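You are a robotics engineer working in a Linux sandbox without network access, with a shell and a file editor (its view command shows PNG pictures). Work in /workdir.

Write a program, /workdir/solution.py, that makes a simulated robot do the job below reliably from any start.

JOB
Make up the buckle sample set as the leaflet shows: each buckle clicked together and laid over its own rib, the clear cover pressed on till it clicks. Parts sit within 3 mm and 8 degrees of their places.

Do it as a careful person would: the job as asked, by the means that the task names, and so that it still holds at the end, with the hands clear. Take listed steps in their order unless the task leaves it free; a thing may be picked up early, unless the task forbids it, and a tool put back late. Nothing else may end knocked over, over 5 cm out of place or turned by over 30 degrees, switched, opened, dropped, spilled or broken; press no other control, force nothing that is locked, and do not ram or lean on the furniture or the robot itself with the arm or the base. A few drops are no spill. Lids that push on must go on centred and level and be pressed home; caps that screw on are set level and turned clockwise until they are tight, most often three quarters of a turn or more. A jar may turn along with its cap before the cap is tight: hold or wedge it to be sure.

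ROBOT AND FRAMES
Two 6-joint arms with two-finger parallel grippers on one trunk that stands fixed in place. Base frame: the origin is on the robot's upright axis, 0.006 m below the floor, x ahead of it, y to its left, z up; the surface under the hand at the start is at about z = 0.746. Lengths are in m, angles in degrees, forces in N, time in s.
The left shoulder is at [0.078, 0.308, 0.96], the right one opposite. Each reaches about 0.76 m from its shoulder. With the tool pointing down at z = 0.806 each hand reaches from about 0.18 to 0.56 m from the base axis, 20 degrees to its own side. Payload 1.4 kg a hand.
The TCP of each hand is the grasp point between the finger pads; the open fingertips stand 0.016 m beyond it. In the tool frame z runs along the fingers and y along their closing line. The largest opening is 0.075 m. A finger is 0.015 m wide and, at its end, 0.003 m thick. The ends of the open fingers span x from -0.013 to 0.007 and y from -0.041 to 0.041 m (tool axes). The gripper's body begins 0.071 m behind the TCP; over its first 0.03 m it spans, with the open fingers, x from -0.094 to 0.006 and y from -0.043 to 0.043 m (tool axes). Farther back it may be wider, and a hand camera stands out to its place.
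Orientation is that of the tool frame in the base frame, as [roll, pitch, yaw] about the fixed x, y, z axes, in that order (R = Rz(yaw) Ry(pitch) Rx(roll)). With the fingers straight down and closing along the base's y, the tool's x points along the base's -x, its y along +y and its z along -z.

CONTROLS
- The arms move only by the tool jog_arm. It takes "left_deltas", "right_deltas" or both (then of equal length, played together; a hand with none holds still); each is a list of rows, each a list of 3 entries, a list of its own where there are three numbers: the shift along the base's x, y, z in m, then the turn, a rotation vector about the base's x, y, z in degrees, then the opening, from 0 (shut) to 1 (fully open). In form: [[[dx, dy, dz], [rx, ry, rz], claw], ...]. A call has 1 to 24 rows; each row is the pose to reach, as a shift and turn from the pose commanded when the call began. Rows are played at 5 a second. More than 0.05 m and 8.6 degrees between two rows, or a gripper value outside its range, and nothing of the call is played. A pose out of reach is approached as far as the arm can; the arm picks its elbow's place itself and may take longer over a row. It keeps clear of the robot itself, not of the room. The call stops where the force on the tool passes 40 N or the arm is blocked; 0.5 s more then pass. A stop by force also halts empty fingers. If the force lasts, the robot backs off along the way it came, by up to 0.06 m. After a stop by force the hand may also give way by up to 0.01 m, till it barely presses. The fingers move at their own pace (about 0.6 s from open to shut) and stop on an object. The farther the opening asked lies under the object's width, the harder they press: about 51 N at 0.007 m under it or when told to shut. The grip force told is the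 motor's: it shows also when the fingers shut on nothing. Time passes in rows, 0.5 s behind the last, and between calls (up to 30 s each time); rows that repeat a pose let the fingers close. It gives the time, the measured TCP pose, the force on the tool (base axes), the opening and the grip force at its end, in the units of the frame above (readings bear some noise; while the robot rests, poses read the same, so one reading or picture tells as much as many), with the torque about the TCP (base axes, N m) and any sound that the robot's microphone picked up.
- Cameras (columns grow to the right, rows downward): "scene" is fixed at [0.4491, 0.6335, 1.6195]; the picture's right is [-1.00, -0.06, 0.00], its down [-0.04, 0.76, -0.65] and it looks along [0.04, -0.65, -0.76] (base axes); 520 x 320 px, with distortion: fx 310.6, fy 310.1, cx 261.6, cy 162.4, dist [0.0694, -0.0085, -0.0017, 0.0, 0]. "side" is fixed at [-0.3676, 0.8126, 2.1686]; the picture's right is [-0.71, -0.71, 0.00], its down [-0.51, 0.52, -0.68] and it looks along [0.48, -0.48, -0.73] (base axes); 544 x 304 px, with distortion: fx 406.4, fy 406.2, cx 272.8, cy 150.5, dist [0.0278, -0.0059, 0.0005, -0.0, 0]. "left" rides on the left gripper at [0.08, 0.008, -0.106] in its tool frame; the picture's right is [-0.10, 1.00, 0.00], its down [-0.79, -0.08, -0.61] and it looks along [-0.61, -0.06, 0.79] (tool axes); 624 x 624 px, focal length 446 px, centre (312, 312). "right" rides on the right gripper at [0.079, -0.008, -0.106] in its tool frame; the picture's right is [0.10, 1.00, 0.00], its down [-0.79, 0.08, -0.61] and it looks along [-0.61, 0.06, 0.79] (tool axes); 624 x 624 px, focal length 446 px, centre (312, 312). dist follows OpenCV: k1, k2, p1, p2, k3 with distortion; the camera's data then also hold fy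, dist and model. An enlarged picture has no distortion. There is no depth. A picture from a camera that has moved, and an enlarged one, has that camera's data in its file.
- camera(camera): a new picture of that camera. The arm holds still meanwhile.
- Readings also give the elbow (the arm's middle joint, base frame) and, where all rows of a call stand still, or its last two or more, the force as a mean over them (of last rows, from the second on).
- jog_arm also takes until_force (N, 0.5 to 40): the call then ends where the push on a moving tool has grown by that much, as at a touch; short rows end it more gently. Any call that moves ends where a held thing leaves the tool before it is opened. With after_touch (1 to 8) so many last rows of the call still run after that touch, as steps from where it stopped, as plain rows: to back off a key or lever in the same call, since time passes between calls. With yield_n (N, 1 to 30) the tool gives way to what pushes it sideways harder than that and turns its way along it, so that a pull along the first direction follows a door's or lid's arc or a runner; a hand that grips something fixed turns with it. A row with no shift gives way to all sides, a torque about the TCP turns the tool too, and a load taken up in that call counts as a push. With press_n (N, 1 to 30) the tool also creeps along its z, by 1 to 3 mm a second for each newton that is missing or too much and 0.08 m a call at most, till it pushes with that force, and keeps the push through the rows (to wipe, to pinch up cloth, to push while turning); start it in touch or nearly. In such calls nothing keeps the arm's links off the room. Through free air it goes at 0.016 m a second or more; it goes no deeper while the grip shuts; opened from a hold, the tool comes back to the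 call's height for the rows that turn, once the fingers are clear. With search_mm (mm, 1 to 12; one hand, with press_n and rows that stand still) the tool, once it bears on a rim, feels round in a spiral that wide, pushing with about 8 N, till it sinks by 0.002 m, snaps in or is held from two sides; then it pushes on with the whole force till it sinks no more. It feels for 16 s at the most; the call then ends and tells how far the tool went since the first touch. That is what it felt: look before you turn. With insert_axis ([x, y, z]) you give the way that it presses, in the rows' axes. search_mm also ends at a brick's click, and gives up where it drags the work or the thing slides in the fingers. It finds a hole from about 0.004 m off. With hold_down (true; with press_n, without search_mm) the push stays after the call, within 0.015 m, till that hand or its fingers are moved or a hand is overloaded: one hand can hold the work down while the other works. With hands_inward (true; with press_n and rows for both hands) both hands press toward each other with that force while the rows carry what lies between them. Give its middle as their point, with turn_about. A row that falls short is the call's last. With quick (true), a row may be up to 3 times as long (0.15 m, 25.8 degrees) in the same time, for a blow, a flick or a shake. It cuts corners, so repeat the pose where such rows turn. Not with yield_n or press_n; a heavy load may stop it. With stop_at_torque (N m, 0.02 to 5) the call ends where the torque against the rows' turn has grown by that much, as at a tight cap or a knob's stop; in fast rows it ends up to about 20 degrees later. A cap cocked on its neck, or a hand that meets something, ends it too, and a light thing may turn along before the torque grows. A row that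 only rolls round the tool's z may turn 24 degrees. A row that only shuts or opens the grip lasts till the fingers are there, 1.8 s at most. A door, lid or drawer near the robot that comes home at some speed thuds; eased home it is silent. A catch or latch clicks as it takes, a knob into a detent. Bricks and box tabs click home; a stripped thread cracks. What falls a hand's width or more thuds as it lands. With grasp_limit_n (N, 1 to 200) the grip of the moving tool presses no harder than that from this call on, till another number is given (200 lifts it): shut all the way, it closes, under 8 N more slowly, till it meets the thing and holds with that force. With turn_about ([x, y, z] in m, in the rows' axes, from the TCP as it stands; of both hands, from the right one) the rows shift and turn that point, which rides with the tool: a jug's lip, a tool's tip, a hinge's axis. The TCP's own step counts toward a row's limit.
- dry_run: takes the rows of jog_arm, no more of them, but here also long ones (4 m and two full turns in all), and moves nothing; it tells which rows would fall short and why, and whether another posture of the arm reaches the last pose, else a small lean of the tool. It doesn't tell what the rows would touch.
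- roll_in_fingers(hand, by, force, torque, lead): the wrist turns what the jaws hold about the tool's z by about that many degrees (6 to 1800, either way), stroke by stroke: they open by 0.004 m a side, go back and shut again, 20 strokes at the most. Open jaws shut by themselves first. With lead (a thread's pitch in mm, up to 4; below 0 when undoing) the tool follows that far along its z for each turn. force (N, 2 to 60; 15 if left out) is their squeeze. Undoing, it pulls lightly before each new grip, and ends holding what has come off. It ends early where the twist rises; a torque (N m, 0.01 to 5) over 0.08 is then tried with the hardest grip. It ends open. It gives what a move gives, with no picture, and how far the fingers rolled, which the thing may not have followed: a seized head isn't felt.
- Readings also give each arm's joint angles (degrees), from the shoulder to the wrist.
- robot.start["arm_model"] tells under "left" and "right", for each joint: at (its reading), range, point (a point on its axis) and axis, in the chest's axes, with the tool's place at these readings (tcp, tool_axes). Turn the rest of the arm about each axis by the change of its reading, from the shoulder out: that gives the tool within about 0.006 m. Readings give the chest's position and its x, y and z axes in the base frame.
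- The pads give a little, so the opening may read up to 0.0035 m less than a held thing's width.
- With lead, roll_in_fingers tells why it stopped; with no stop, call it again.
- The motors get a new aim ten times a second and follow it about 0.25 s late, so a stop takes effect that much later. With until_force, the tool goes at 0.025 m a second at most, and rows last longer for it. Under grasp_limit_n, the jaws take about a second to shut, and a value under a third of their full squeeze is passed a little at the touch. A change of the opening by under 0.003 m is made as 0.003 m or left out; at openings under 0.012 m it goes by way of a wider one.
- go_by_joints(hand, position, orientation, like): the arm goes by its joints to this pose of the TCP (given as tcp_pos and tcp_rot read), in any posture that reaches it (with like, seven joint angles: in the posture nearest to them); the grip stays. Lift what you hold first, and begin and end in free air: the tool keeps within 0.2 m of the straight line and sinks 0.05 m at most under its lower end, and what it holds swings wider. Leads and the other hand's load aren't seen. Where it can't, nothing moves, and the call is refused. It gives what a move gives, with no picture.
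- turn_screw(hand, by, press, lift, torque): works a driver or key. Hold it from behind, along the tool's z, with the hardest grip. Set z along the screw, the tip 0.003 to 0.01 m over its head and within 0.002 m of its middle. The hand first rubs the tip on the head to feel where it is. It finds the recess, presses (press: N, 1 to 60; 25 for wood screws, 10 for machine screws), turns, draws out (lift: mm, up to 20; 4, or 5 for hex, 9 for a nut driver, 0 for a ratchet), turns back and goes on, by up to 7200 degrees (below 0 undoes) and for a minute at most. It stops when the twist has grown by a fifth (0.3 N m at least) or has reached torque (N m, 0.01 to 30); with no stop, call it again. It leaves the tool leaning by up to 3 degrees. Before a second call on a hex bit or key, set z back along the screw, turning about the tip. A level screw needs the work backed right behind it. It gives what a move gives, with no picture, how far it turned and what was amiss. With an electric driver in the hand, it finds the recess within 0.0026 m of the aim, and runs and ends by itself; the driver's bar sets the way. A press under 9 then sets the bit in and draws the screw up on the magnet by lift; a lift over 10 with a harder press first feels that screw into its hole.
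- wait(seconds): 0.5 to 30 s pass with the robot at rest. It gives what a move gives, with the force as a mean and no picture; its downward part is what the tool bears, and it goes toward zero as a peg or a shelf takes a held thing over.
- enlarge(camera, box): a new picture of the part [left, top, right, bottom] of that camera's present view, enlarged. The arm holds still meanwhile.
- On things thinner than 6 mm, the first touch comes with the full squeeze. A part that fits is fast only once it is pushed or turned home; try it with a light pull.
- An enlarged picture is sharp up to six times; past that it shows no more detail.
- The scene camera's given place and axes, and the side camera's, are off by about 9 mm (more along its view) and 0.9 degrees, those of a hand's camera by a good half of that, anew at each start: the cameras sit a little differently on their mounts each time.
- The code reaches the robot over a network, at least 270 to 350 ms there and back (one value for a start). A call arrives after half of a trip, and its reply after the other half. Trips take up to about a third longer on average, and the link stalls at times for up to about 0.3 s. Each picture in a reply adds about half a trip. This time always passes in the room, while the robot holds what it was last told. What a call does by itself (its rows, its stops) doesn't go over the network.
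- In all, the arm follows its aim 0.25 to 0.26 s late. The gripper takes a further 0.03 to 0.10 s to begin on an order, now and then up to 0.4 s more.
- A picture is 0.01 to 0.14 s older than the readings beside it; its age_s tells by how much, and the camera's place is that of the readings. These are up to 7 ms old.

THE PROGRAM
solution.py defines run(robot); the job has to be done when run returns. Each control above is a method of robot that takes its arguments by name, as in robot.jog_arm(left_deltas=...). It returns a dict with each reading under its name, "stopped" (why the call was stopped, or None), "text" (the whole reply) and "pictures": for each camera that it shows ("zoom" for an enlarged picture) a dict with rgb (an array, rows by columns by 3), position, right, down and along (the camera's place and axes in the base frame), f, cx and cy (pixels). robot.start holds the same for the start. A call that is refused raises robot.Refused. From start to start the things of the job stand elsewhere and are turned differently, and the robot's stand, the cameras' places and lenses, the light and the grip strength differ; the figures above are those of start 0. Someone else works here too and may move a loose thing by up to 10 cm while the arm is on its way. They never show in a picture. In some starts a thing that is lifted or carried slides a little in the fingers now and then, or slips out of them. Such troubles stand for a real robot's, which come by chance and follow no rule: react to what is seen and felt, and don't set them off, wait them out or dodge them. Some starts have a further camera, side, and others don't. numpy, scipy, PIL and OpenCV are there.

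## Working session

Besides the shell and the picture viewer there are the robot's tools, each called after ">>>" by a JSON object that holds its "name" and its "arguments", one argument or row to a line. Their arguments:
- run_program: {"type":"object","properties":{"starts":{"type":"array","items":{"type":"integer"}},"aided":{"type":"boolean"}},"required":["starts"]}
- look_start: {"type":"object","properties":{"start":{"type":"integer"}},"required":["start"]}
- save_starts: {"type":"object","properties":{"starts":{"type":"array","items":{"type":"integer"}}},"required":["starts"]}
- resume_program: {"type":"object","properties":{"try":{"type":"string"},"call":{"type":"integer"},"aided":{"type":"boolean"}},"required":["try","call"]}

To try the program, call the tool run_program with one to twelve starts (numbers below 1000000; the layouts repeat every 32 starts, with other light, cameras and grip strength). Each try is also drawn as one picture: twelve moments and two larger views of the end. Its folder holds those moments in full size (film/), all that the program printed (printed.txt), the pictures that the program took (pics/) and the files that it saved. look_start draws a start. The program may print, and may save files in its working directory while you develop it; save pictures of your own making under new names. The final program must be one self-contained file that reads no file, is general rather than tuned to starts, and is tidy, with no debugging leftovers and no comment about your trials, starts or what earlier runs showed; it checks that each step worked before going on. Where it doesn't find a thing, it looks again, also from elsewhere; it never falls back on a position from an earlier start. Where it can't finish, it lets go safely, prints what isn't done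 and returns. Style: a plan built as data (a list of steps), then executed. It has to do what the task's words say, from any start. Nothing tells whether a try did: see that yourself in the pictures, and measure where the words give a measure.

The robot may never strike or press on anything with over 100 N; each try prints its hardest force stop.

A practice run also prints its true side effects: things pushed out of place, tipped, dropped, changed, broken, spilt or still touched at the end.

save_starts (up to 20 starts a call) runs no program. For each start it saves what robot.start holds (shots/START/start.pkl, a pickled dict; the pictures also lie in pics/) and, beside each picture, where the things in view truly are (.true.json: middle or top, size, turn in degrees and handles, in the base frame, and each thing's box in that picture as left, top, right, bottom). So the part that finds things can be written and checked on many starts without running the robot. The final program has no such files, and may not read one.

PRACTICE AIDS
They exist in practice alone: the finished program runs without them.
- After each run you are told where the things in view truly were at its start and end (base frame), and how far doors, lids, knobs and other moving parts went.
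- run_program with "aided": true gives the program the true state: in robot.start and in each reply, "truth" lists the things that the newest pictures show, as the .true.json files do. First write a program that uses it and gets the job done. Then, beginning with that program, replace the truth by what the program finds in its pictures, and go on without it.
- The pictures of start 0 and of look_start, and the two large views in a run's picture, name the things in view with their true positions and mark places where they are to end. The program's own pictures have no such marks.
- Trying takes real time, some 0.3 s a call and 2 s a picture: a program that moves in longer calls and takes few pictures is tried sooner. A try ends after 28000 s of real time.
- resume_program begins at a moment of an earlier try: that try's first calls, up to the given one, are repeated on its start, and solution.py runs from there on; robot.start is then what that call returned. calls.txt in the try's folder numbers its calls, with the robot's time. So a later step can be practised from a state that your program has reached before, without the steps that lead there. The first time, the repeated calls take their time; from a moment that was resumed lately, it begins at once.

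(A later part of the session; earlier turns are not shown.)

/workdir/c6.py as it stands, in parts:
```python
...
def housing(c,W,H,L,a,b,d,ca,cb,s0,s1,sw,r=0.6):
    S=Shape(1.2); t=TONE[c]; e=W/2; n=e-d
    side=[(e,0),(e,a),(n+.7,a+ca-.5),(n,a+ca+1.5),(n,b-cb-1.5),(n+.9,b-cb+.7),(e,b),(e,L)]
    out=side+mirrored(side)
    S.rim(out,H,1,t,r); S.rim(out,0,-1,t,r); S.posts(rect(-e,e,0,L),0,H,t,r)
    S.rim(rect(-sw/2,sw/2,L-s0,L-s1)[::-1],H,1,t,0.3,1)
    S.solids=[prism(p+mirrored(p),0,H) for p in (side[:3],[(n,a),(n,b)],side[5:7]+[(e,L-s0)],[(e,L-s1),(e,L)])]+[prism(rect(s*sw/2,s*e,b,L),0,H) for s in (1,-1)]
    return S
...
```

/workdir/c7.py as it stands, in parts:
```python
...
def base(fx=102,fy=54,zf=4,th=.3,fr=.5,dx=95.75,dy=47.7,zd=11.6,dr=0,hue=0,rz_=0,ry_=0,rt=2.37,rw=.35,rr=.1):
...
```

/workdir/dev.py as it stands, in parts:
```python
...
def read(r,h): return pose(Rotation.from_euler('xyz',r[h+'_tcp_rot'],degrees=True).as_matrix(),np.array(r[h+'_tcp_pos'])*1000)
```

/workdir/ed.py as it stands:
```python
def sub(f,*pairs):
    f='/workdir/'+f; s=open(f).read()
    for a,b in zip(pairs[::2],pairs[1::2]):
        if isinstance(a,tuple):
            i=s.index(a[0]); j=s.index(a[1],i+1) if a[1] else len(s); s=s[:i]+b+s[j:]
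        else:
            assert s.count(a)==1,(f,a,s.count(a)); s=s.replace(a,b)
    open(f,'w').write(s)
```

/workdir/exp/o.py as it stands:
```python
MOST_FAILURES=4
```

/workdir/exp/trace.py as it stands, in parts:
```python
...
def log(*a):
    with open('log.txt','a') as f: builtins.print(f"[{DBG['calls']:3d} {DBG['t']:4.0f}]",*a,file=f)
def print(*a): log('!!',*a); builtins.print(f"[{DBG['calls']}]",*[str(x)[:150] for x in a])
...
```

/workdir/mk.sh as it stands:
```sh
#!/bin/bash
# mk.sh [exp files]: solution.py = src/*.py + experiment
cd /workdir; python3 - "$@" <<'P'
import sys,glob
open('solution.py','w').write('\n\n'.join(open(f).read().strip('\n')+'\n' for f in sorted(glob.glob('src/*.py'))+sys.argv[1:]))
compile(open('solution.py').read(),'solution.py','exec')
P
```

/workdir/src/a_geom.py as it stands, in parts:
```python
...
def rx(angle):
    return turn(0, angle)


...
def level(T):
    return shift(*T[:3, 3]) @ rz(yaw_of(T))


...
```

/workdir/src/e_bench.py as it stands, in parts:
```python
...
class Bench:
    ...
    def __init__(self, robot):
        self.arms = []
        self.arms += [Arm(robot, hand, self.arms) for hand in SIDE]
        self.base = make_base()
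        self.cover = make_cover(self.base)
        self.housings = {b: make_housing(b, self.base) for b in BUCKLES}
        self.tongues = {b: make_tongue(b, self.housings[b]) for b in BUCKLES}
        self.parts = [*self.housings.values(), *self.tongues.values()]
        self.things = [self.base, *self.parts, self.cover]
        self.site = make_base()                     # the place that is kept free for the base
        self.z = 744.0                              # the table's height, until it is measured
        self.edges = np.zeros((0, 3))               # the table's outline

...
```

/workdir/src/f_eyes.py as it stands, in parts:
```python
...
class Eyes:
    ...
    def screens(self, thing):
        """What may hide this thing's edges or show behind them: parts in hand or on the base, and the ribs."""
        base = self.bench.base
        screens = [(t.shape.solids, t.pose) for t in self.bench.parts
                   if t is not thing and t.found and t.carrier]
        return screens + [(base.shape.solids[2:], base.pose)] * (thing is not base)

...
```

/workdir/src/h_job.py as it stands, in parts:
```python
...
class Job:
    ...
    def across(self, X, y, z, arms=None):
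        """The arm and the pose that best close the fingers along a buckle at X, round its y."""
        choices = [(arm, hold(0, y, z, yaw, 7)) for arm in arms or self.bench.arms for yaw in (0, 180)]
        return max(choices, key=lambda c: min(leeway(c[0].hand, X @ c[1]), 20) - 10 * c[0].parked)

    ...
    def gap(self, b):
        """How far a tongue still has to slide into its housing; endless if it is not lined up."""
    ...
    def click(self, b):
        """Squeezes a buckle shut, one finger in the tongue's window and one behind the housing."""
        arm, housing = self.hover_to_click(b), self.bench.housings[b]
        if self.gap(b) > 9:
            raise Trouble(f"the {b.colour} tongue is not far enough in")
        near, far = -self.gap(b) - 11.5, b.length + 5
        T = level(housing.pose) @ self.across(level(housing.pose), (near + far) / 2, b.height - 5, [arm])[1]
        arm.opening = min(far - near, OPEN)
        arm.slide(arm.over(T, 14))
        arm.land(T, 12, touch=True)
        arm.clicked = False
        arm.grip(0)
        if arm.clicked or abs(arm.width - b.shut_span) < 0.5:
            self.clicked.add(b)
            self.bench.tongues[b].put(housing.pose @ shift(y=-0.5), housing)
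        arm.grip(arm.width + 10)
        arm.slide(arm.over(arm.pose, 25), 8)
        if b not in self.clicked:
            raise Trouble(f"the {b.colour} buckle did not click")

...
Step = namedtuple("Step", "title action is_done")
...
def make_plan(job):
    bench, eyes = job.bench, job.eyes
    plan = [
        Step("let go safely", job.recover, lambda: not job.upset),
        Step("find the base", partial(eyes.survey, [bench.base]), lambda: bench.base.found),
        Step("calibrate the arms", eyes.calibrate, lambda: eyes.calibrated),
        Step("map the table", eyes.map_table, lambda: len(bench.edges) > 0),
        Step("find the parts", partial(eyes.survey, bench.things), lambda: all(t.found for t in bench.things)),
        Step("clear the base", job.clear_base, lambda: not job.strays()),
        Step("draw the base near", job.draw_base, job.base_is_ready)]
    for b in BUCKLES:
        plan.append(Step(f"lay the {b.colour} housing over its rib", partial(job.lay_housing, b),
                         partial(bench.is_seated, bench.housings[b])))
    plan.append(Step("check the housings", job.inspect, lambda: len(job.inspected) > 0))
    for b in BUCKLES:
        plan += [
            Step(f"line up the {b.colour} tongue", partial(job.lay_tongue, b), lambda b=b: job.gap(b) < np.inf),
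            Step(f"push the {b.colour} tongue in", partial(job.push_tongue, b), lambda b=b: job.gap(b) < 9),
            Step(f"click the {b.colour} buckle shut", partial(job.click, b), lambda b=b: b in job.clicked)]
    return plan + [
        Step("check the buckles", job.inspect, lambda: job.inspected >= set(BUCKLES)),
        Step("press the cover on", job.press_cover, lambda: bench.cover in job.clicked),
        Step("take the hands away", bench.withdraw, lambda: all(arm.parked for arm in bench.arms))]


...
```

View /workdir/pics/m.png

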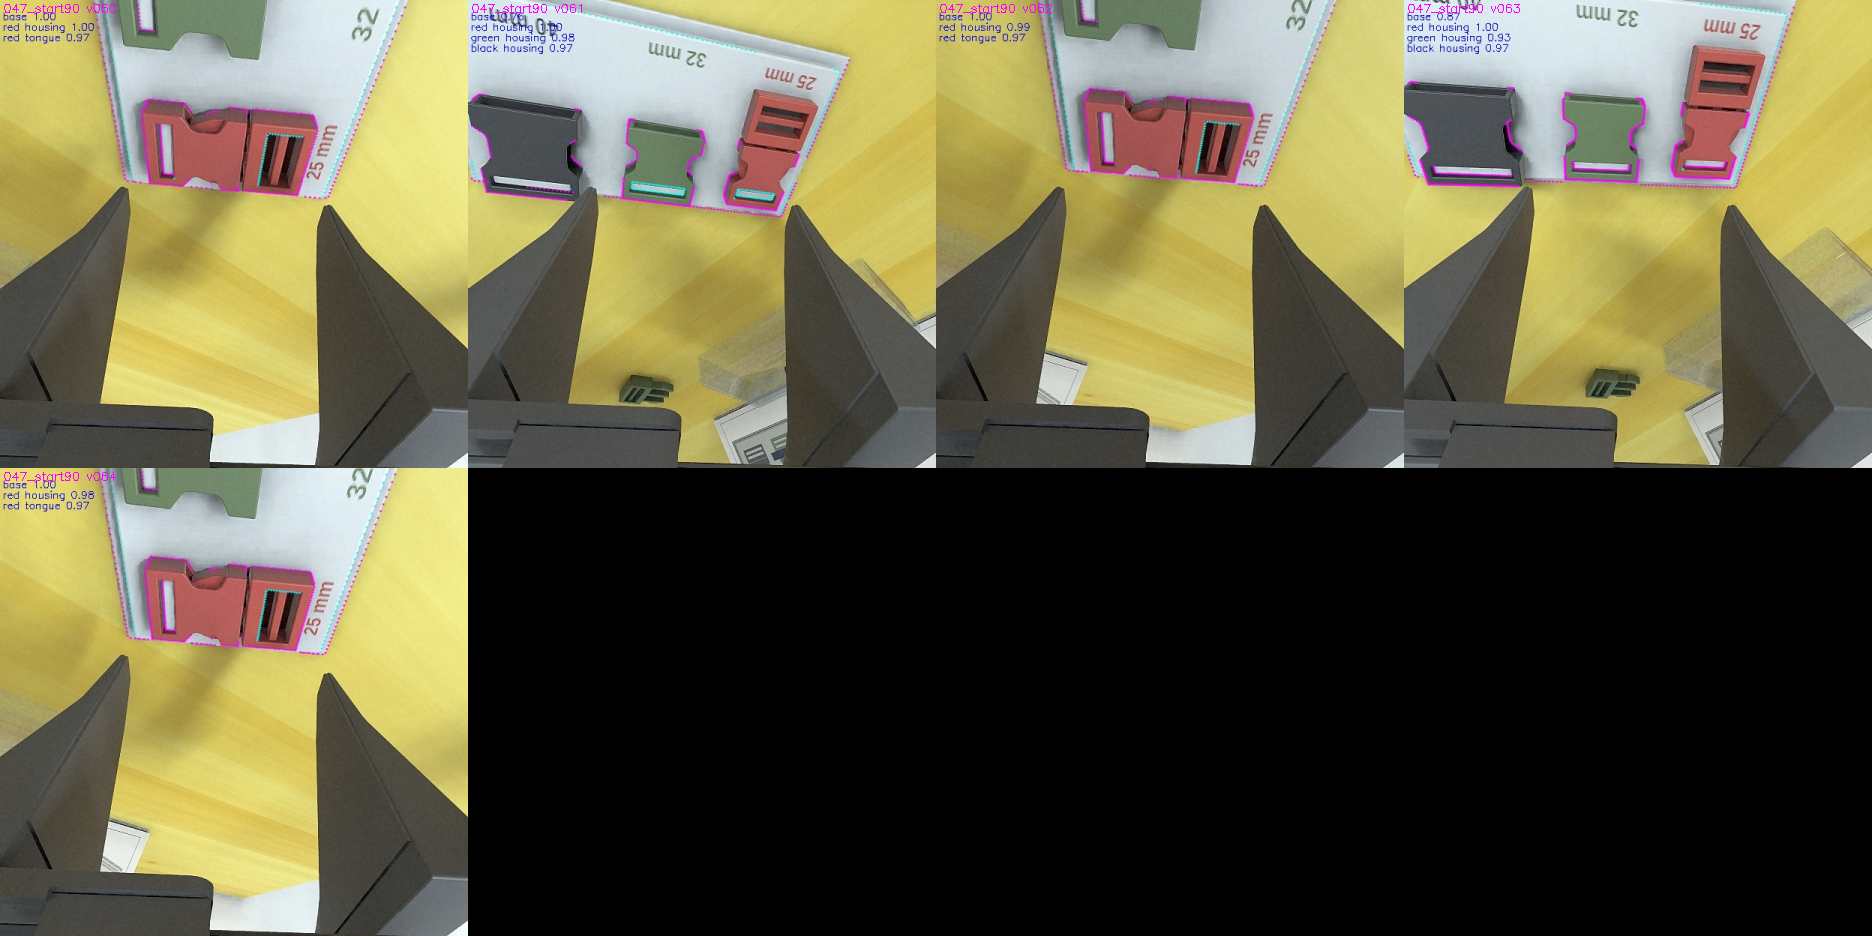

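```bash
cd /workdir && cat > /tmp/e.py <<'E'
from ed import sub
sub('src/h_job.py','''        T = level(housing.pose) @ self.across(level(housing.pose), (near + far) / 2, b.height - 5, [arm])[1]
''','''        X = level(housing.pose) @ rx(-2)            # the finger behind the housing has room to go deeper
        T = X @ self.across(X, (near + far) / 2, b.height - 5.3, [arm])[1]
''',
'''        Step("find the parts", partial(eyes.survey, bench.things), lambda: all(t.found for t in bench.things)),
''','''        Step("find the parts", partial(eyes.survey, things), lambda: all(t.found for t in things)),
''','    bench, eyes = job.bench, job.eyes\n','    bench, eyes, things = job.bench, job.eyes, job.bench.things\n',
('''        plan += [
            Step(f"line up''','''            Step(f"click'''),'''        tongue = bench.tongues[b].name
        plan += [
            Step(f"line up the {tongue}", partial(job.lay_tongue, b), lambda b=b: job.gap(b) < np.inf),
            Step(f"push the {tongue} in", partial(job.push_tongue, b), lambda b=b: job.gap(b) < 9),
''')
sub('src/f_eyes.py','''What may hide this thing's edges or show behind them: parts in hand or on the base, and the ribs.''','''What may hide a thing's edges or show behind them: the ribs, and parts in hand or on the base.''')
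E
PYTHONPATH=. python3 /tmp/e.py;  ./mk.sh && python3 lint.py | grep -v foreign; ./mk.sh exp/o.py exp/trace.py; cat > ok.py <<'E'
import sys,re,glob
# troubles and call counts of a batch
for r in sorted(glob.glob('/workdir/runs/'+sys.argv[1]+'*/log.txt')):
    L=open(r).read().split('\n'); st=[(int(re.match(r'\[ *(\d+)',l)[1]),l.split('STEP ')[1].split(' cpu')[0]) for l in L if 'STEP' in l]
    slow=[(a[0],a[1],b[0]-a[0]) for a,b in zip(st,st[1:]) if b[0]-a[0]>55]
    print(r.split('/')[-2],L[-2],slow)
E
python3 ok.py 047
```

```text
ARITY 777 re.search('heard.*(snap|click)', reply['text'])
unbound {'trouble'}
unused ['run']
long []
047_start100 [307  780] END real 912 cpu 100 []
047_start101 [326  796] END real 975 cpu 98 []
047_start102 [347  890] END real 997 cpu 87 []
047_start103 [289  773] END real 908 cpu 99 []
047_start104 [329  841] END real 1032 cpu 106 []
047_start105 [295  744] END real 927 cpu 102 []
047_start90 [343  860] END real 984 cpu 94 []
047_start91 [332  825] END real 992 cpu 96 []
047_start95 [280  738] END real 909 cpu 111 []
047_start97 [271  676] END real 815 cpu 86 []
047_start98 [327  821] END real 942 cpu 96 []
047_start99 [309  789] END real 924 cpu 80 []
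```

>>> {"name": "run_program", "arguments": {
  "starts": [106,107,108,109,110,111,112,113,114,115,116,117]
}}

```text
start 106: the program ran to its end; ended at 706 s after 282 calls; force stops 0; side effects: none; picture: runs/048_start106/film.png
truly, at the start (base frame, m): grey sample base middle [0.422, 0.003, 0.744], turned -180.0 degrees; red buckle housing middle [0.504, 0.175, 0.738], turned -63.0 degrees; green buckle housing middle [0.427, 0.162, 0.738], turned -113.0 degrees; black buckle housing middle [0.426, 0.323, 0.739], turned -72.0 degrees; red buckle tongue middle [0.497, -0.259, 0.738], turned -113.0 degrees; green buckle tongue middle [0.538, -0.159, 0.738], turned -78.0 degrees; black buckle tongue middle [0.696, -0.339, 0.739], turned -86.0 degrees; clear sample cover middle [0.648, -0.147, 0.755], turned -94.0 degrees
truly, at the end (base frame, m): grey sample base middle [0.384, 0.002, 0.744], turned -129.0 degrees; red buckle housing middle [0.44, 0.045, 0.75], turned -129.0 degrees; green buckle housing middle [0.403, -0.003, 0.75], turned -130.0 degrees; black buckle housing middle [0.361, -0.059, 0.751], turned -129.0 degrees; red buckle tongue middle [0.423, 0.058, 0.75], turned -129.0 degrees; green buckle tongue middle [0.386, 0.011, 0.75], turned -130.0 degrees; black buckle tongue middle [0.345, -0.045, 0.751], turned -129.0 degrees; clear sample cover middle [0.384, 0.002, 0.759], turned -129.0 degrees
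[282] The set is made up.

start 107: the program ran to its end; ended at 768 s after 305 calls; force stops 0; side effects: none; picture: runs/048_start107/film.png
truly, at the start (base frame, m): grey sample base middle [0.491, -0.078, 0.757], turned -11.0 degrees; red buckle housing middle [0.529, 0.106, 0.751], turned -59.0 degrees; green buckle housing middle [0.452, 0.201, 0.751], turned -96.0 degrees; black buckle housing middle [0.588, 0.261, 0.752], turned -77.0 degrees; red buckle tongue middle [0.435, -0.271, 0.751], turned -75.0 degrees; green buckle tongue middle [0.686, -0.24, 0.751], turned -120.0 degrees; black buckle tongue middle [0.661, -0.41, 0.752], turned -110.0 degrees; clear sample cover middle [0.68, -0.039, 0.768], turned -84.0 degrees
truly, at the end (base frame, m): grey sample base middle [0.381, -0.004, 0.757], turned -134.0 degrees; red buckle housing middle [0.441, 0.034, 0.763], turned -134.0 degrees; green buckle housing middle [0.4, -0.01, 0.763], turned -134.0 degrees; black buckle housing middle [0.353, -0.061, 0.764], turned -135.0 degrees; red buckle tongue middle [0.425, 0.049, 0.763], turned -134.0 degrees; green buckle tongue middle [0.384, 0.005, 0.763], turned -134.0 degrees; black buckle tongue middle [0.338, -0.046, 0.764], turned -135.0 degrees; clear sample cover middle [0.381, -0.004, 0.773], turned -134.0 degrees
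[305] The set is made up.

start 108: the program ran to its end; ended at 804 s after 323 calls; force stops 0; side effects: none; picture: runs/048_start108/film.png
truly, at the start (base frame, m): grey sample base middle [0.474, -0.076, 0.753], turned 150.0 degrees; red buckle housing middle [0.409, 0.083, 0.747], turned -79.0 degrees; green buckle housing middle [0.499, 0.235, 0.747], turned -138.0 degrees; black buckle housing middle [0.634, 0.263, 0.748], turned -98.0 degrees; red buckle tongue middle [0.459, -0.33, 0.747], turned -110.0 degrees; green buckle tongue middle [0.525, -0.239, 0.747], turned -105.0 degrees; black buckle tongue middle [0.487, -0.447, 0.748], turned -109.0 degrees; clear sample cover middle [0.681, 0.04, 0.764], turned -95.0 degrees
truly, at the end (base frame, m): grey sample base middle [0.383, -0.001, 0.753], turned -137.0 degrees; red buckle housing middle [0.444, 0.034, 0.759], turned -137.0 degrees; green buckle housing middle [0.401, -0.008, 0.759], turned -137.0 degrees; black buckle housing middle [0.353, -0.058, 0.76], turned -137.0 degrees; red buckle tongue middle [0.43, 0.05, 0.759], turned -137.0 degrees; green buckle tongue middle [0.387, 0.007, 0.759], turned -137.0 degrees; black buckle tongue middle [0.339, -0.042, 0.76], turned -137.0 degrees; clear sample cover middle [0.383, -0.001, 0.769], turned -137.0 degrees
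[323] The set is made up.

start 109: the program ran to its end; ended at 788 s after 304 calls; force stops 0; side effects: none; picture: runs/048_start109/film.png
truly, at the start (base frame, m): grey sample base middle [0.333, 0.021, 0.755], turned 59.0 degrees; red buckle housing middle [0.483, 0.131, 0.749], turned -63.0 degrees; green buckle housing middle [0.418, 0.196, 0.749], turned -74.0 degrees; black buckle housing middle [0.639, 0.261, 0.75], turned -103.0 degrees; red buckle tongue middle [0.525, -0.206, 0.749], turned -90.0 degrees; green buckle tongue middle [0.418, -0.209, 0.749], turned -50.0 degrees; black buckle tongue middle [0.605, -0.363, 0.75], turned -95.0 degrees; clear sample cover middle [0.59, -0.045, 0.766], turned 87.0 degrees
truly, at the end (base frame, m): grey sample base middle [0.374, -0.01, 0.755], turned -131.0 degrees; red buckle housing middle [0.431, 0.031, 0.761], turned -131.0 degrees; green buckle housing middle [0.393, -0.016, 0.761], turned -132.0 degrees; black buckle housing middle [0.349, -0.07, 0.763], turned -131.0 degrees; red buckle tongue middle [0.415, 0.045, 0.761], turned -131.0 degrees; green buckle tongue middle [0.377, -0.001, 0.761], turned -132.0 degrees; black buckle tongue middle [0.333, -0.056, 0.763], turned -131.0 degrees; clear sample cover middle [0.374, -0.01, 0.771], turned 49.0 degrees
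[304] The set is made up.

start 110: the program ran to its end; ended at 726 s after 287 calls; force stops 0; side effects: none; picture: runs/048_start110/film.png
truly, at the start (base frame, m): grey sample base middle [0.456, -0.085, 0.761], turned -129.0 degrees; red buckle housing middle [0.542, 0.062, 0.754], turned -107.0 degrees; green buckle housing middle [0.655, 0.057, 0.755], turned -96.0 degrees; black buckle housing middle [0.451, 0.105, 0.756], turned -105.0 degrees; red buckle tongue middle [0.411, -0.393, 0.754], turned -103.0 degrees; green buckle tongue middle [0.445, -0.313, 0.755], turned -79.0 degrees; black buckle tongue middle [0.543, -0.462, 0.756], turned -51.0 degrees; clear sample cover middle [0.631, -0.252, 0.772], turned -92.0 degrees
truly, at the end (base frame, m): grey sample base middle [0.357, -0.032, 0.761], turned -143.0 degrees; red buckle housing middle [0.422, -0.004, 0.766], turned -142.0 degrees; green buckle housing middle [0.375, -0.041, 0.767], turned -143.0 degrees; black buckle housing middle [0.321, -0.085, 0.768], turned -142.0 degrees; red buckle tongue middle [0.409, 0.013, 0.766], turned -142.0 degrees; green buckle tongue middle [0.362, -0.024, 0.767], turned -143.0 degrees; black buckle tongue middle [0.308, -0.068, 0.768], turned -142.0 degrees; clear sample cover middle [0.357, -0.032, 0.776], turned 37.0 degrees
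[287] The set is made up.

start 111: the program ran to its end; ended at 850 s after 336 calls; force stops 0; side effects: none; picture: runs/048_start111/film.png
truly, at the start (base frame, m): grey sample base middle [0.431, -0.115, 0.747], turned 140.0 degrees; red buckle housing middle [0.483, 0.027, 0.74], turned -59.0 degrees; green buckle housing middle [0.575, 0.145, 0.741], turned -87.0 degrees; black buckle housing middle [0.461, 0.104, 0.742], turned -101.0 degrees; red buckle tongue middle [0.611, -0.338, 0.74], turned -77.0 degrees; green buckle tongue middle [0.532, -0.318, 0.741], turned -90.0 degrees; black buckle tongue middle [0.569, -0.503, 0.742], turned -58.0 degrees; clear sample cover middle [0.654, -0.145, 0.758], turned -99.0 degrees
truly, at the end (base frame, m): grey sample base middle [0.381, -0.011, 0.747], turned -133.0 degrees; red buckle housing middle [0.44, 0.028, 0.752], turned -133.0 degrees; green buckle housing middle [0.4, -0.017, 0.753], turned -133.0 degrees; black buckle housing middle [0.355, -0.07, 0.754], turned -133.0 degrees; red buckle tongue middle [0.424, 0.042, 0.752], turned -133.0 degrees; green buckle tongue middle [0.385, -0.002, 0.753], turned -133.0 degrees; black buckle tongue middle [0.339, -0.055, 0.754], turned -133.0 degrees; clear sample cover middle [0.381, -0.011, 0.762], turned -133.0 degrees
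[209] line up the green tongue: stopped in row 7 (right hand): the held thing left the tool; the commanded pose is now the measured one
[336] The set is made up.

start 112: the program ran to its end; ended at 809 s after 311 calls; force stops 0; side effects: none; picture: runs/048_start112/film.png
truly, at the start (base frame, m): grey sample base middle [0.414, -0.1, 0.754], turned 41.0 degrees; red buckle housing middle [0.465, 0.06, 0.748], turned -110.0 degrees; green buckle housing middle [0.548, 0.149, 0.748], turned -91.0 degrees; black buckle housing middle [0.606, 0.229, 0.749], turned -52.0 degrees; red buckle tongue middle [0.605, -0.356, 0.748], turned -65.0 degrees; green buckle tongue middle [0.489, -0.287, 0.748], turned -122.0 degrees; black buckle tongue middle [0.582, -0.441, 0.749], turned -88.0 degrees; clear sample cover middle [0.613, -0.063, 0.765], turned -87.0 degrees
truly, at the end (base frame, m): grey sample base middle [0.374, -0.025, 0.754], turned -135.0 degrees; red buckle housing middle [0.434, 0.013, 0.76], turned -135.0 degrees; green buckle housing middle [0.393, -0.031, 0.76], turned -136.0 degrees; black buckle housing middle [0.346, -0.082, 0.761], turned -135.0 degrees; red buckle tongue middle [0.419, 0.028, 0.76], turned -135.0 degrees; green buckle tongue middle [0.378, -0.015, 0.76], turned -136.0 degrees; black buckle tongue middle [0.331, -0.067, 0.761], turned -135.0 degrees; clear sample cover middle [0.374, -0.025, 0.769], turned -135.0 degrees
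[311] The set is made up.

start 113: the program ran to its end; ended at 753 s after 299 calls; force stops 0; side effects: none; picture: runs/048_start113/film.png
truly, at the start (base frame, m): grey sample base middle [0.459, -0.013, 0.761], turned 2.0 degrees; red buckle housing middle [0.515, 0.129, 0.754], turned -110.0 degrees; green buckle housing middle [0.401, 0.177, 0.755], turned -126.0 degrees; black buckle housing middle [0.519, 0.27, 0.756], turned -72.0 degrees; red buckle tongue middle [0.383, -0.241, 0.754], turned -73.0 degrees; green buckle tongue middle [0.592, -0.25, 0.755], turned -65.0 degrees; black buckle tongue middle [0.492, -0.458, 0.756], turned -85.0 degrees; clear sample cover middle [0.65, -0.061, 0.772], turned -95.0 degrees
truly, at the end (base frame, m): grey sample base middle [0.397, -0.012, 0.761], turned -136.0 degrees; red buckle housing middle [0.458, 0.024, 0.766], turned -136.0 degrees; green buckle housing middle [0.416, -0.019, 0.767], turned -136.0 degrees; black buckle housing middle [0.368, -0.069, 0.768], turned -135.0 degrees; red buckle tongue middle [0.443, 0.04, 0.766], turned -136.0 degrees; green buckle tongue middle [0.401, -0.004, 0.767], turned -136.0 degrees; black buckle tongue middle [0.353, -0.054, 0.768], turned -135.0 degrees; clear sample cover middle [0.397, -0.012, 0.776], turned -136.0 degrees
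[299] The set is made up.

start 114: the program ran to its end; ended at 750 s after 295 calls; force stops 0; side effects: none; picture: runs/048_start114/film.png
truly, at the start (base frame, m): grey sample base middle [0.413, -0.16, 0.761], turned -16.0 degrees; red buckle housing middle [0.483, 0.085, 0.755], turned -77.0 degrees; green buckle housing middle [0.37, 0.136, 0.755], turned -134.0 degrees; black buckle housing middle [0.569, 0.129, 0.756], turned -114.0 degrees; red buckle tongue middle [0.391, -0.287, 0.755], turned -136.0 degrees; green buckle tongue middle [0.52, -0.316, 0.755], turned -96.0 degrees; black buckle tongue middle [0.533, -0.461, 0.756], turned -60.0 degrees; clear sample cover middle [0.632, -0.107, 0.772], turned -91.0 degrees
truly, at the end (base frame, m): grey sample base middle [0.371, -0.008, 0.761], turned -135.0 degrees; red buckle housing middle [0.431, 0.029, 0.767], turned -135.0 degrees; green buckle housing middle [0.39, -0.016, 0.767], turned -135.0 degrees; black buckle housing middle [0.342, -0.066, 0.768], turned -135.0 degrees; red buckle tongue middle [0.416, 0.044, 0.767], turned -135.0 degrees; green buckle tongue middle [0.375, -0.001, 0.767], turned -135.0 degrees; black buckle tongue middle [0.327, -0.051, 0.768], turned -135.0 degrees; clear sample cover middle [0.371, -0.008, 0.777], turned -135.0 degrees
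[295] The set is made up.

start 115: the program ran to its end; ended at 828 s after 318 calls; force stops 0; side effects: none; picture: runs/048_start115/film.png
truly, at the start (base frame, m): grey sample base middle [0.486, -0.174, 0.761], turned -32.0 degrees; red buckle housing middle [0.59, -0.057, 0.755], turned -84.0 degrees; green buckle housing middle [0.453, 0.12, 0.755], turned -70.0 degrees; black buckle housing middle [0.656, 0.228, 0.756], turned -110.0 degrees; red buckle tongue middle [0.462, -0.416, 0.755], turned -116.0 degrees; green buckle tongue middle [0.499, -0.334, 0.755], turned -121.0 degrees; black buckle tongue middle [0.512, -0.547, 0.756], turned -80.0 degrees; clear sample cover middle [0.672, -0.164, 0.772], turned -97.0 degrees
truly, at the end (base frame, m): grey sample base middle [0.379, -0.025, 0.761], turned -139.0 degrees; red buckle housing middle [0.441, 0.008, 0.767], turned -138.0 degrees; green buckle housing middle [0.396, -0.033, 0.767], turned -139.0 degrees; black buckle housing middle [0.346, -0.08, 0.768], turned -139.0 degrees; red buckle tongue middle [0.427, 0.024, 0.767], turned -138.0 degrees; green buckle tongue middle [0.383, -0.017, 0.767], turned -139.0 degrees; black buckle tongue middle [0.332, -0.064, 0.768], turned -139.0 degrees; clear sample cover middle [0.379, -0.025, 0.776], turned 41.0 degrees
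[318] The set is made up.

start 116: the program ran to its end; ended at 826 s after 319 calls; force stops 0; side effects: none; picture: runs/048_start116/film.png
truly, at the start (base frame, m): grey sample base middle [0.436, -0.116, 0.761], turned 71.0 degrees; red buckle housing middle [0.503, 0.054, 0.755], turned -114.0 degrees; green buckle housing middle [0.579, 0.035, 0.755], turned -93.0 degrees; black buckle housing middle [0.644, 0.206, 0.756], turned -58.0 degrees; red buckle tongue middle [0.467, -0.398, 0.755], turned -79.0 degrees; green buckle tongue middle [0.446, -0.303, 0.755], turned -84.0 degrees; black buckle tongue middle [0.541, -0.494, 0.756], turned -45.0 degrees; clear sample cover middle [0.596, -0.278, 0.772], turned -92.0 degrees
truly, at the end (base frame, m): grey sample base middle [0.356, -0.021, 0.761], turned -140.0 degrees; red buckle housing middle [0.42, 0.012, 0.767], turned -140.0 degrees; green buckle housing middle [0.375, -0.029, 0.767], turned -140.0 degrees; black buckle housing middle [0.323, -0.075, 0.768], turned -139.0 degrees; red buckle tongue middle [0.406, 0.028, 0.767], turned -140.0 degrees; green buckle tongue middle [0.361, -0.012, 0.767], turned -140.0 degrees; black buckle tongue middle [0.31, -0.059, 0.768], turned -139.0 degrees; clear sample cover middle [0.356, -0.021, 0.776], turned 40.0 degrees
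[121] lay the black housing over its rib: stopped in row 7 (left hand): the held thing left the tool; the commanded pose is now the measured one
[319] The set is made up.

start 117: the program ran to its end; ended at 767 s after 293 calls; force stops 0; side effects: none; picture: runs/048_start117/film.png
truly, at the start (base frame, m): grey sample base middle [0.422, -0.083, 0.76], turned 144.0 degrees; red buckle housing middle [0.611, -0.019, 0.753], turned -81.0 degrees; green buckle housing middle [0.58, 0.152, 0.754], turned -81.0 degrees; black buckle housing middle [0.535, 0.235, 0.755], turned -101.0 degrees; red buckle tongue middle [0.565, -0.406, 0.753], turned -115.0 degrees; green buckle tongue middle [0.47, -0.289, 0.754], turned -122.0 degrees; black buckle tongue middle [0.539, -0.475, 0.755], turned -88.0 degrees; clear sample cover middle [0.616, -0.244, 0.771], turned 89.0 degrees
truly, at the end (base frame, m): grey sample base middle [0.38, -0.011, 0.76], turned -137.0 degrees; red buckle housing middle [0.441, 0.023, 0.766], turned -138.0 degrees; green buckle housing middle [0.398, -0.018, 0.766], turned -138.0 degrees; black buckle housing middle [0.349, -0.067, 0.767], turned -137.0 degrees; red buckle tongue middle [0.427, 0.039, 0.766], turned -138.0 degrees; green buckle tongue middle [0.384, -0.003, 0.766], turned -138.0 degrees; black buckle tongue middle [0.335, -0.052, 0.767], turned -137.0 degrees; clear sample cover middle [0.38, -0.011, 0.775], turned 43.0 degrees
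[293] The set is made up.
```

```bash
cd /workdir; cp -r src old/src_048; python3 ok.py 048; sed -i 's/self.z = 744.0 /self.z = 746.0 /' src/e_bench.py; ./mk.sh exp/o.py exp/trace.py; cat src/a_geom.py src/cc_find.py
```

```text
048_start106 [282  705] END real 726 cpu 84 []
048_start107 [305  768] END real 808 cpu 100 []
048_start108 [323  804] END real 805 cpu 87 []
048_start109 [304  788] END real 822 cpu 109 []
048_start110 [287  726] END real 752 cpu 84 []
048_start111 [336  850] END real 861 cpu 103 []
048_start112 [311  809] END real 857 cpu 115 []
048_start113 [299  753] END real 809 cpu 99 []
048_start114 [295  750] END real 770 cpu 99 []
048_start115 [318  828] END real 868 cpu 132 []
048_start116 [319  826] END real 808 cpu 93 []
048_start117 [293  767] END real 794 cpu 99 []
"""Makes up the buckle sample set: housings over their ribs, tongues clicked in, cover pressed on.

Lengths are in mm and angles in degrees. Poses are 4 x 4 matrices. Every thing has its origin on
its underside, with z up and, once assembled, y pointing from the base's labels to its ribs.
"""
import copy
import itertools
import re
from collections import Counter, namedtuple
from functools import partial

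import cv2
import numpy as np
from scipy.optimize import least_squares
from scipy.spatial import ConvexHull
from scipy.spatial.transform import Rotation

inv, norm = np.linalg.inv, np.linalg.norm


# ---------------------------------------------------------------- poses

def shift(x=0.0, y=0.0, z=0.0):
    T = np.eye(4)
    T[:3, 3] = x, y, z
    return T


def turn(axis, angle):
    c, s = np.cos(np.radians(angle)), np.sin(np.radians(angle))
    i, j = (axis + 1) % 3, (axis + 2) % 3
    T = np.eye(4)
    T[i, i], T[i, j], T[j, i], T[j, j] = c, -s, s, c
    return T


def rx(angle):
    return turn(0, angle)


def ry(angle):
    return turn(1, angle)


def rz(angle):
    return turn(2, angle)


def pose(rotation, position):
    T = shift(*position)
    T[:3, :3] = rotation
    return T


def apply(T, points):
    return np.asarray(points, float) @ T[:3, :3].T + T[:3, 3]


def twist(x):
    return pose(Rotation.from_rotvec(x[3:], degrees=True).as_matrix(), x[:3])


def untwist(T):
    return np.r_[T[:3, 3], Rotation.from_matrix(T[:3, :3]).as_rotvec(degrees=True)]


def offset(A, B):
    """Shift and turn of pose B from pose A, in A's axes."""
    return untwist(inv(A) @ B)


def yaw_of(T):
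    return np.degrees(np.arctan2(T[1, 0], T[0, 0]))


def level(T):
    return shift(*T[:3, 3]) @ rz(yaw_of(T))


def slope_of(T):
    return np.degrees(np.arccos(min(T[2, 2], 1)))


def footing(T):
    """The pose made level, unless it clearly slopes."""
    return level(T) if slope_of(T) < 5 else T


def eased(count):
    """Shares of a way that begin and end slowly."""
    s = np.linspace(0, 1, int(np.ceil(1.5 * max(count, 1))) + 1)[1:]
    return s * s * (3 - 2 * s)


def wrap(angle, period=360):
    return (angle + period / 2) % period - period / 2


def unit(v):
    return v / np.maximum(norm(v, axis=-1, keepdims=True), 1e-9)


# ---------------------------------------------------------------- kinematics

SIDE = {"left": 1, "right": -1}
UPPER_ARM, FOREARM, WRIST = 264.0, np.hypot(245, 60), 74.0
STRAIGHT = np.degrees(np.arctan2(60, 245))          # elbow angle of the stretched arm
WRIST_TO_TCP = np.array([44.0, 0.0, 166.3])
JOINT_MIN = np.array([-120, -60, STRAIGHT + 17, -88, -88, -118])
JOINT_MAX = np.array([120, 118, 160, 88, 88, 118])
DOWN = ry(180)                                      # fingers down, camera toward the robot
TIP = 16.0                                          # fingertips beyond the TCP


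def shoulder(hand):
    return np.array([60.0, 300.0 * SIDE[hand], 960.0])


def heading(hand, spot):
    """The level pose at a spot whose x points away from the shoulder."""
    return shift(*spot) @ rz(np.degrees(np.arctan2(*(spot - shoulder(hand))[1::-1])))


def chain(hand, q):
    """Frames at the shoulder, elbow, forearm's end, wrist and TCP."""
    A = shift(*shoulder(hand)) @ rz(q[0]) @ shift(20) @ ry(q[1])
    B = A @ shift(z=UPPER_ARM) @ ry(q[2] - STRAIGHT)
    C = B @ shift(z=FOREARM) @ ry(q[3] + STRAIGHT - 90)
    D = C @ shift(WRIST) @ rz(q[4]) @ rx(q[5]) @ ry(90)
    return A, B, C, D, D @ shift(*WRIST_TO_TCP)


def forward(hand, q):
    return chain(hand, q)[-1]


def jacobian(hand, q, point=np.eye(4)):
    """Shift and turn, per degree of each joint, of a pose that rides with the tool."""
    here = forward(hand, q) @ point
    return np.array([offset(here, forward(hand, q + d) @ point) for d in 0.1 * np.eye(6)]).T / 0.1


def inverse(hand, T):
    """Joint angles for a TCP pose; beyond the arm's length, those that come nearest."""
    w = apply(T, -WRIST_TO_TCP) - shoulder(hand)
    azimuth = np.arctan2(w[1], w[0])
    M = rz(-np.degrees(azimuth)) @ T @ ry(-90)
    pitch = np.arctan2(-M[2, 0], M[0, 0])
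    r, z = np.hypot(w[0], w[1]) - 20 - WRIST * np.cos(pitch), w[2] + WRIST * np.sin(pitch)
    cosine = (r * r + z * z - UPPER_ARM ** 2 - FOREARM ** 2) / (2 * UPPER_ARM * FOREARM)
    bend = max(np.arccos(np.clip(cosine, -1, 1)), np.radians(JOINT_MIN[2] - STRAIGHT))
    lean = np.arctan2(r, z) - np.arctan2(FOREARM * np.sin(bend), UPPER_ARM + FOREARM * cosine)
    q = np.degrees([azimuth, lean, bend, pitch - lean - bend,
                    np.arcsin(np.clip(M[1, 0], -1, 1)), np.arctan2(-M[1, 2], M[1, 1])])
    return q + [0, 0, STRAIGHT, 90 - STRAIGHT, 0, 0]


def leeway(hand, T):
    """Least distance of any joint from its limit at this pose; not above zero out of reach."""
    q = inverse(hand, T)
    return min((q - JOINT_MIN).min(), (JOINT_MAX - q).min())
# ---------------------------------------------------------------- finding things

CELL = 4.0
CELLS = np.dstack(np.meshgrid(np.arange(150, 900, CELL), np.arange(-780, 700, CELL), [0.0]))


def box_mean(image, size):
    return cv2.blur(image.astype(np.float32), (int(size / CELL) | 1,) * 2)


class Chart:
    """A view laid out on the level plane at height z."""

    def __init__(self, view, z):
        self.points = CELLS + (0, 0, z)
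        self.seen = view.shows(self.points.reshape(-1, 3), border=1).reshape(CELLS.shape[:2])
        self.rgb = sample(view.rgb, view.project(self.points)) * self.seen[..., None]
        r, g, b = self.rgb.transpose(2, 0, 1) + 4
        self.red, self.blue = (r - g) / (r + g), (b - r) / (b + r)
        self.green = (g - np.maximum(r, b)) / (g + np.maximum(r, b))
        self.wood = self.seen & (b < 0.8 * np.minimum(r, g)) & (self.red < 0.3)
        usual = self.wood & (norm(CELLS - (480, 0, 0), axis=2) < 300)
        for tint, tolerance in ((self.red, 0.07), (self.blue, 0.2)) * int(usual.sum() > 200):
            self.wood &= np.abs(tint - np.median(tint[usual])) < tolerance
        if self.wood.any():
            self.red = self.red - np.median(self.red[self.wood])

    def likeness(self, colour):
        """How much each cell looks like the middle of a thing of this colour on the table."""
        light = self.rgb[..., 1]
        if colour == "white":
            wood_light = box_mean(light * self.wood, 300) / (box_mean(self.wood, 300) + 1e-3)
            pale = self.seen & ~self.wood & (self.rgb[..., 2] > 0.75 * wood_light)
            return box_mean(pale, 100) * np.minimum(box_mean(self.wood, 260), 0.6)
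        around = cv2.morphologyEx(light, cv2.MORPH_CLOSE, np.ones((25, 25)))
        dark = self.seen * (1 - light / (around + 1))
        tints = {"red": (self.red - 0.05) / 0.15, "green": (self.green + 0.02) / 0.08,
                 "blue": (self.blue + 0.02) / 0.15}
        tints = {name: np.clip(tint, 0, 1) for name, tint in tints.items()}
        tints["black"] = np.clip((dark - 0.5) / 0.2, 0, 1) * (1 - 0.8 * np.max(list(tints.values()), 0))
        blob = box_mean(np.clip((dark - 0.2) / 0.15, 0, 1) * (0.15 + tints[colour]), 28)
        return blob * np.clip(box_mean(self.wood, 120) / 0.4, 0.25, 1)

    def spots(self, colour, count):
        likeness = box_mean(self.likeness(colour), 100 if colour == "white" else 28)
        for _ in range(count):
            if likeness.max() < 0.06:
                return
            spot = self.points.reshape(-1, 3)[likeness.argmax()]
            yield spot
            likeness[norm(self.points - spot, axis=2) < (130 if colour == "white" else 42)] = 0

    def table(self, spot):
        """The outline of the table top that this spot is on."""
        solid = cv2.morphologyEx(self.wood.astype(np.uint8), cv2.MORPH_OPEN, np.ones((7, 7)))
        labels = cv2.connectedComponents(solid)[1]
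        near = labels[(solid > 0) & (norm(self.points - spot, axis=2) < 220)]
        return self.points[np.isin(labels, near)][:, :2]


def search(view, thing, spot, radius, spread, screens, yaws=None, guise=None):
    """The best fit of a thing with its middle within `radius` of the spot.

    It is taken to lie level, unless `guise` gives another shape and stance to look for.
    """
    shape, stance = guise or (thing.shape, np.eye(4))
    step = 4.0 if thing.colour == "white" else 2.0
    smooth = cv2.GaussianBlur(view.rgb, (0, 0), max(0.4 * step * view.f / norm(spot - view.eye), 0.5))
    span = np.arange(-radius, radius + 0.1, step)
    grid = np.array([(x, y, 0) for x in span for y in span])
    guesses = []
    for yaw in np.arange(0, thing.period, 16 / step) if yaws is None else yaws:
        X = thing.at(spot, yaw, stance)
        points, _, out, tone, outline, _ = shape.seen_from(view, X, screens)
        some = np.flatnonzero(outline)[::max(outline.sum() // 50, 1)]
        if len(some) < 20:
            continue
        inner, outer = (sample(smooth, view.project(apply(X, points[some] + d * out[some]) + grid[:, None]))
                        for d in (-0.8 * step, 0.8 * step))
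        contrast = shape.rise(inner, outer, (outer + inner) / 2, tone[some])
        contrast /= np.maximum(inner, outer)[..., 1] + 25
        merit = np.clip(contrast * (1 if shape.hue.any() else 5), -1, 1).mean(1)
        guesses.append((merit.max(), shift(*grid[merit.argmax()]) @ X))
    guesses.sort(key=lambda guess: -guess[0])
    fits = [Fit(view, shape, X, spread, (2.5 * step, 1.5 * step, 2, 1, 1), screens)
            for _, X in guesses[:5]]
    return max(fits, key=lambda fit: fit.merit, default=Fit(view, shape, np.eye(4), spread, ()))
```

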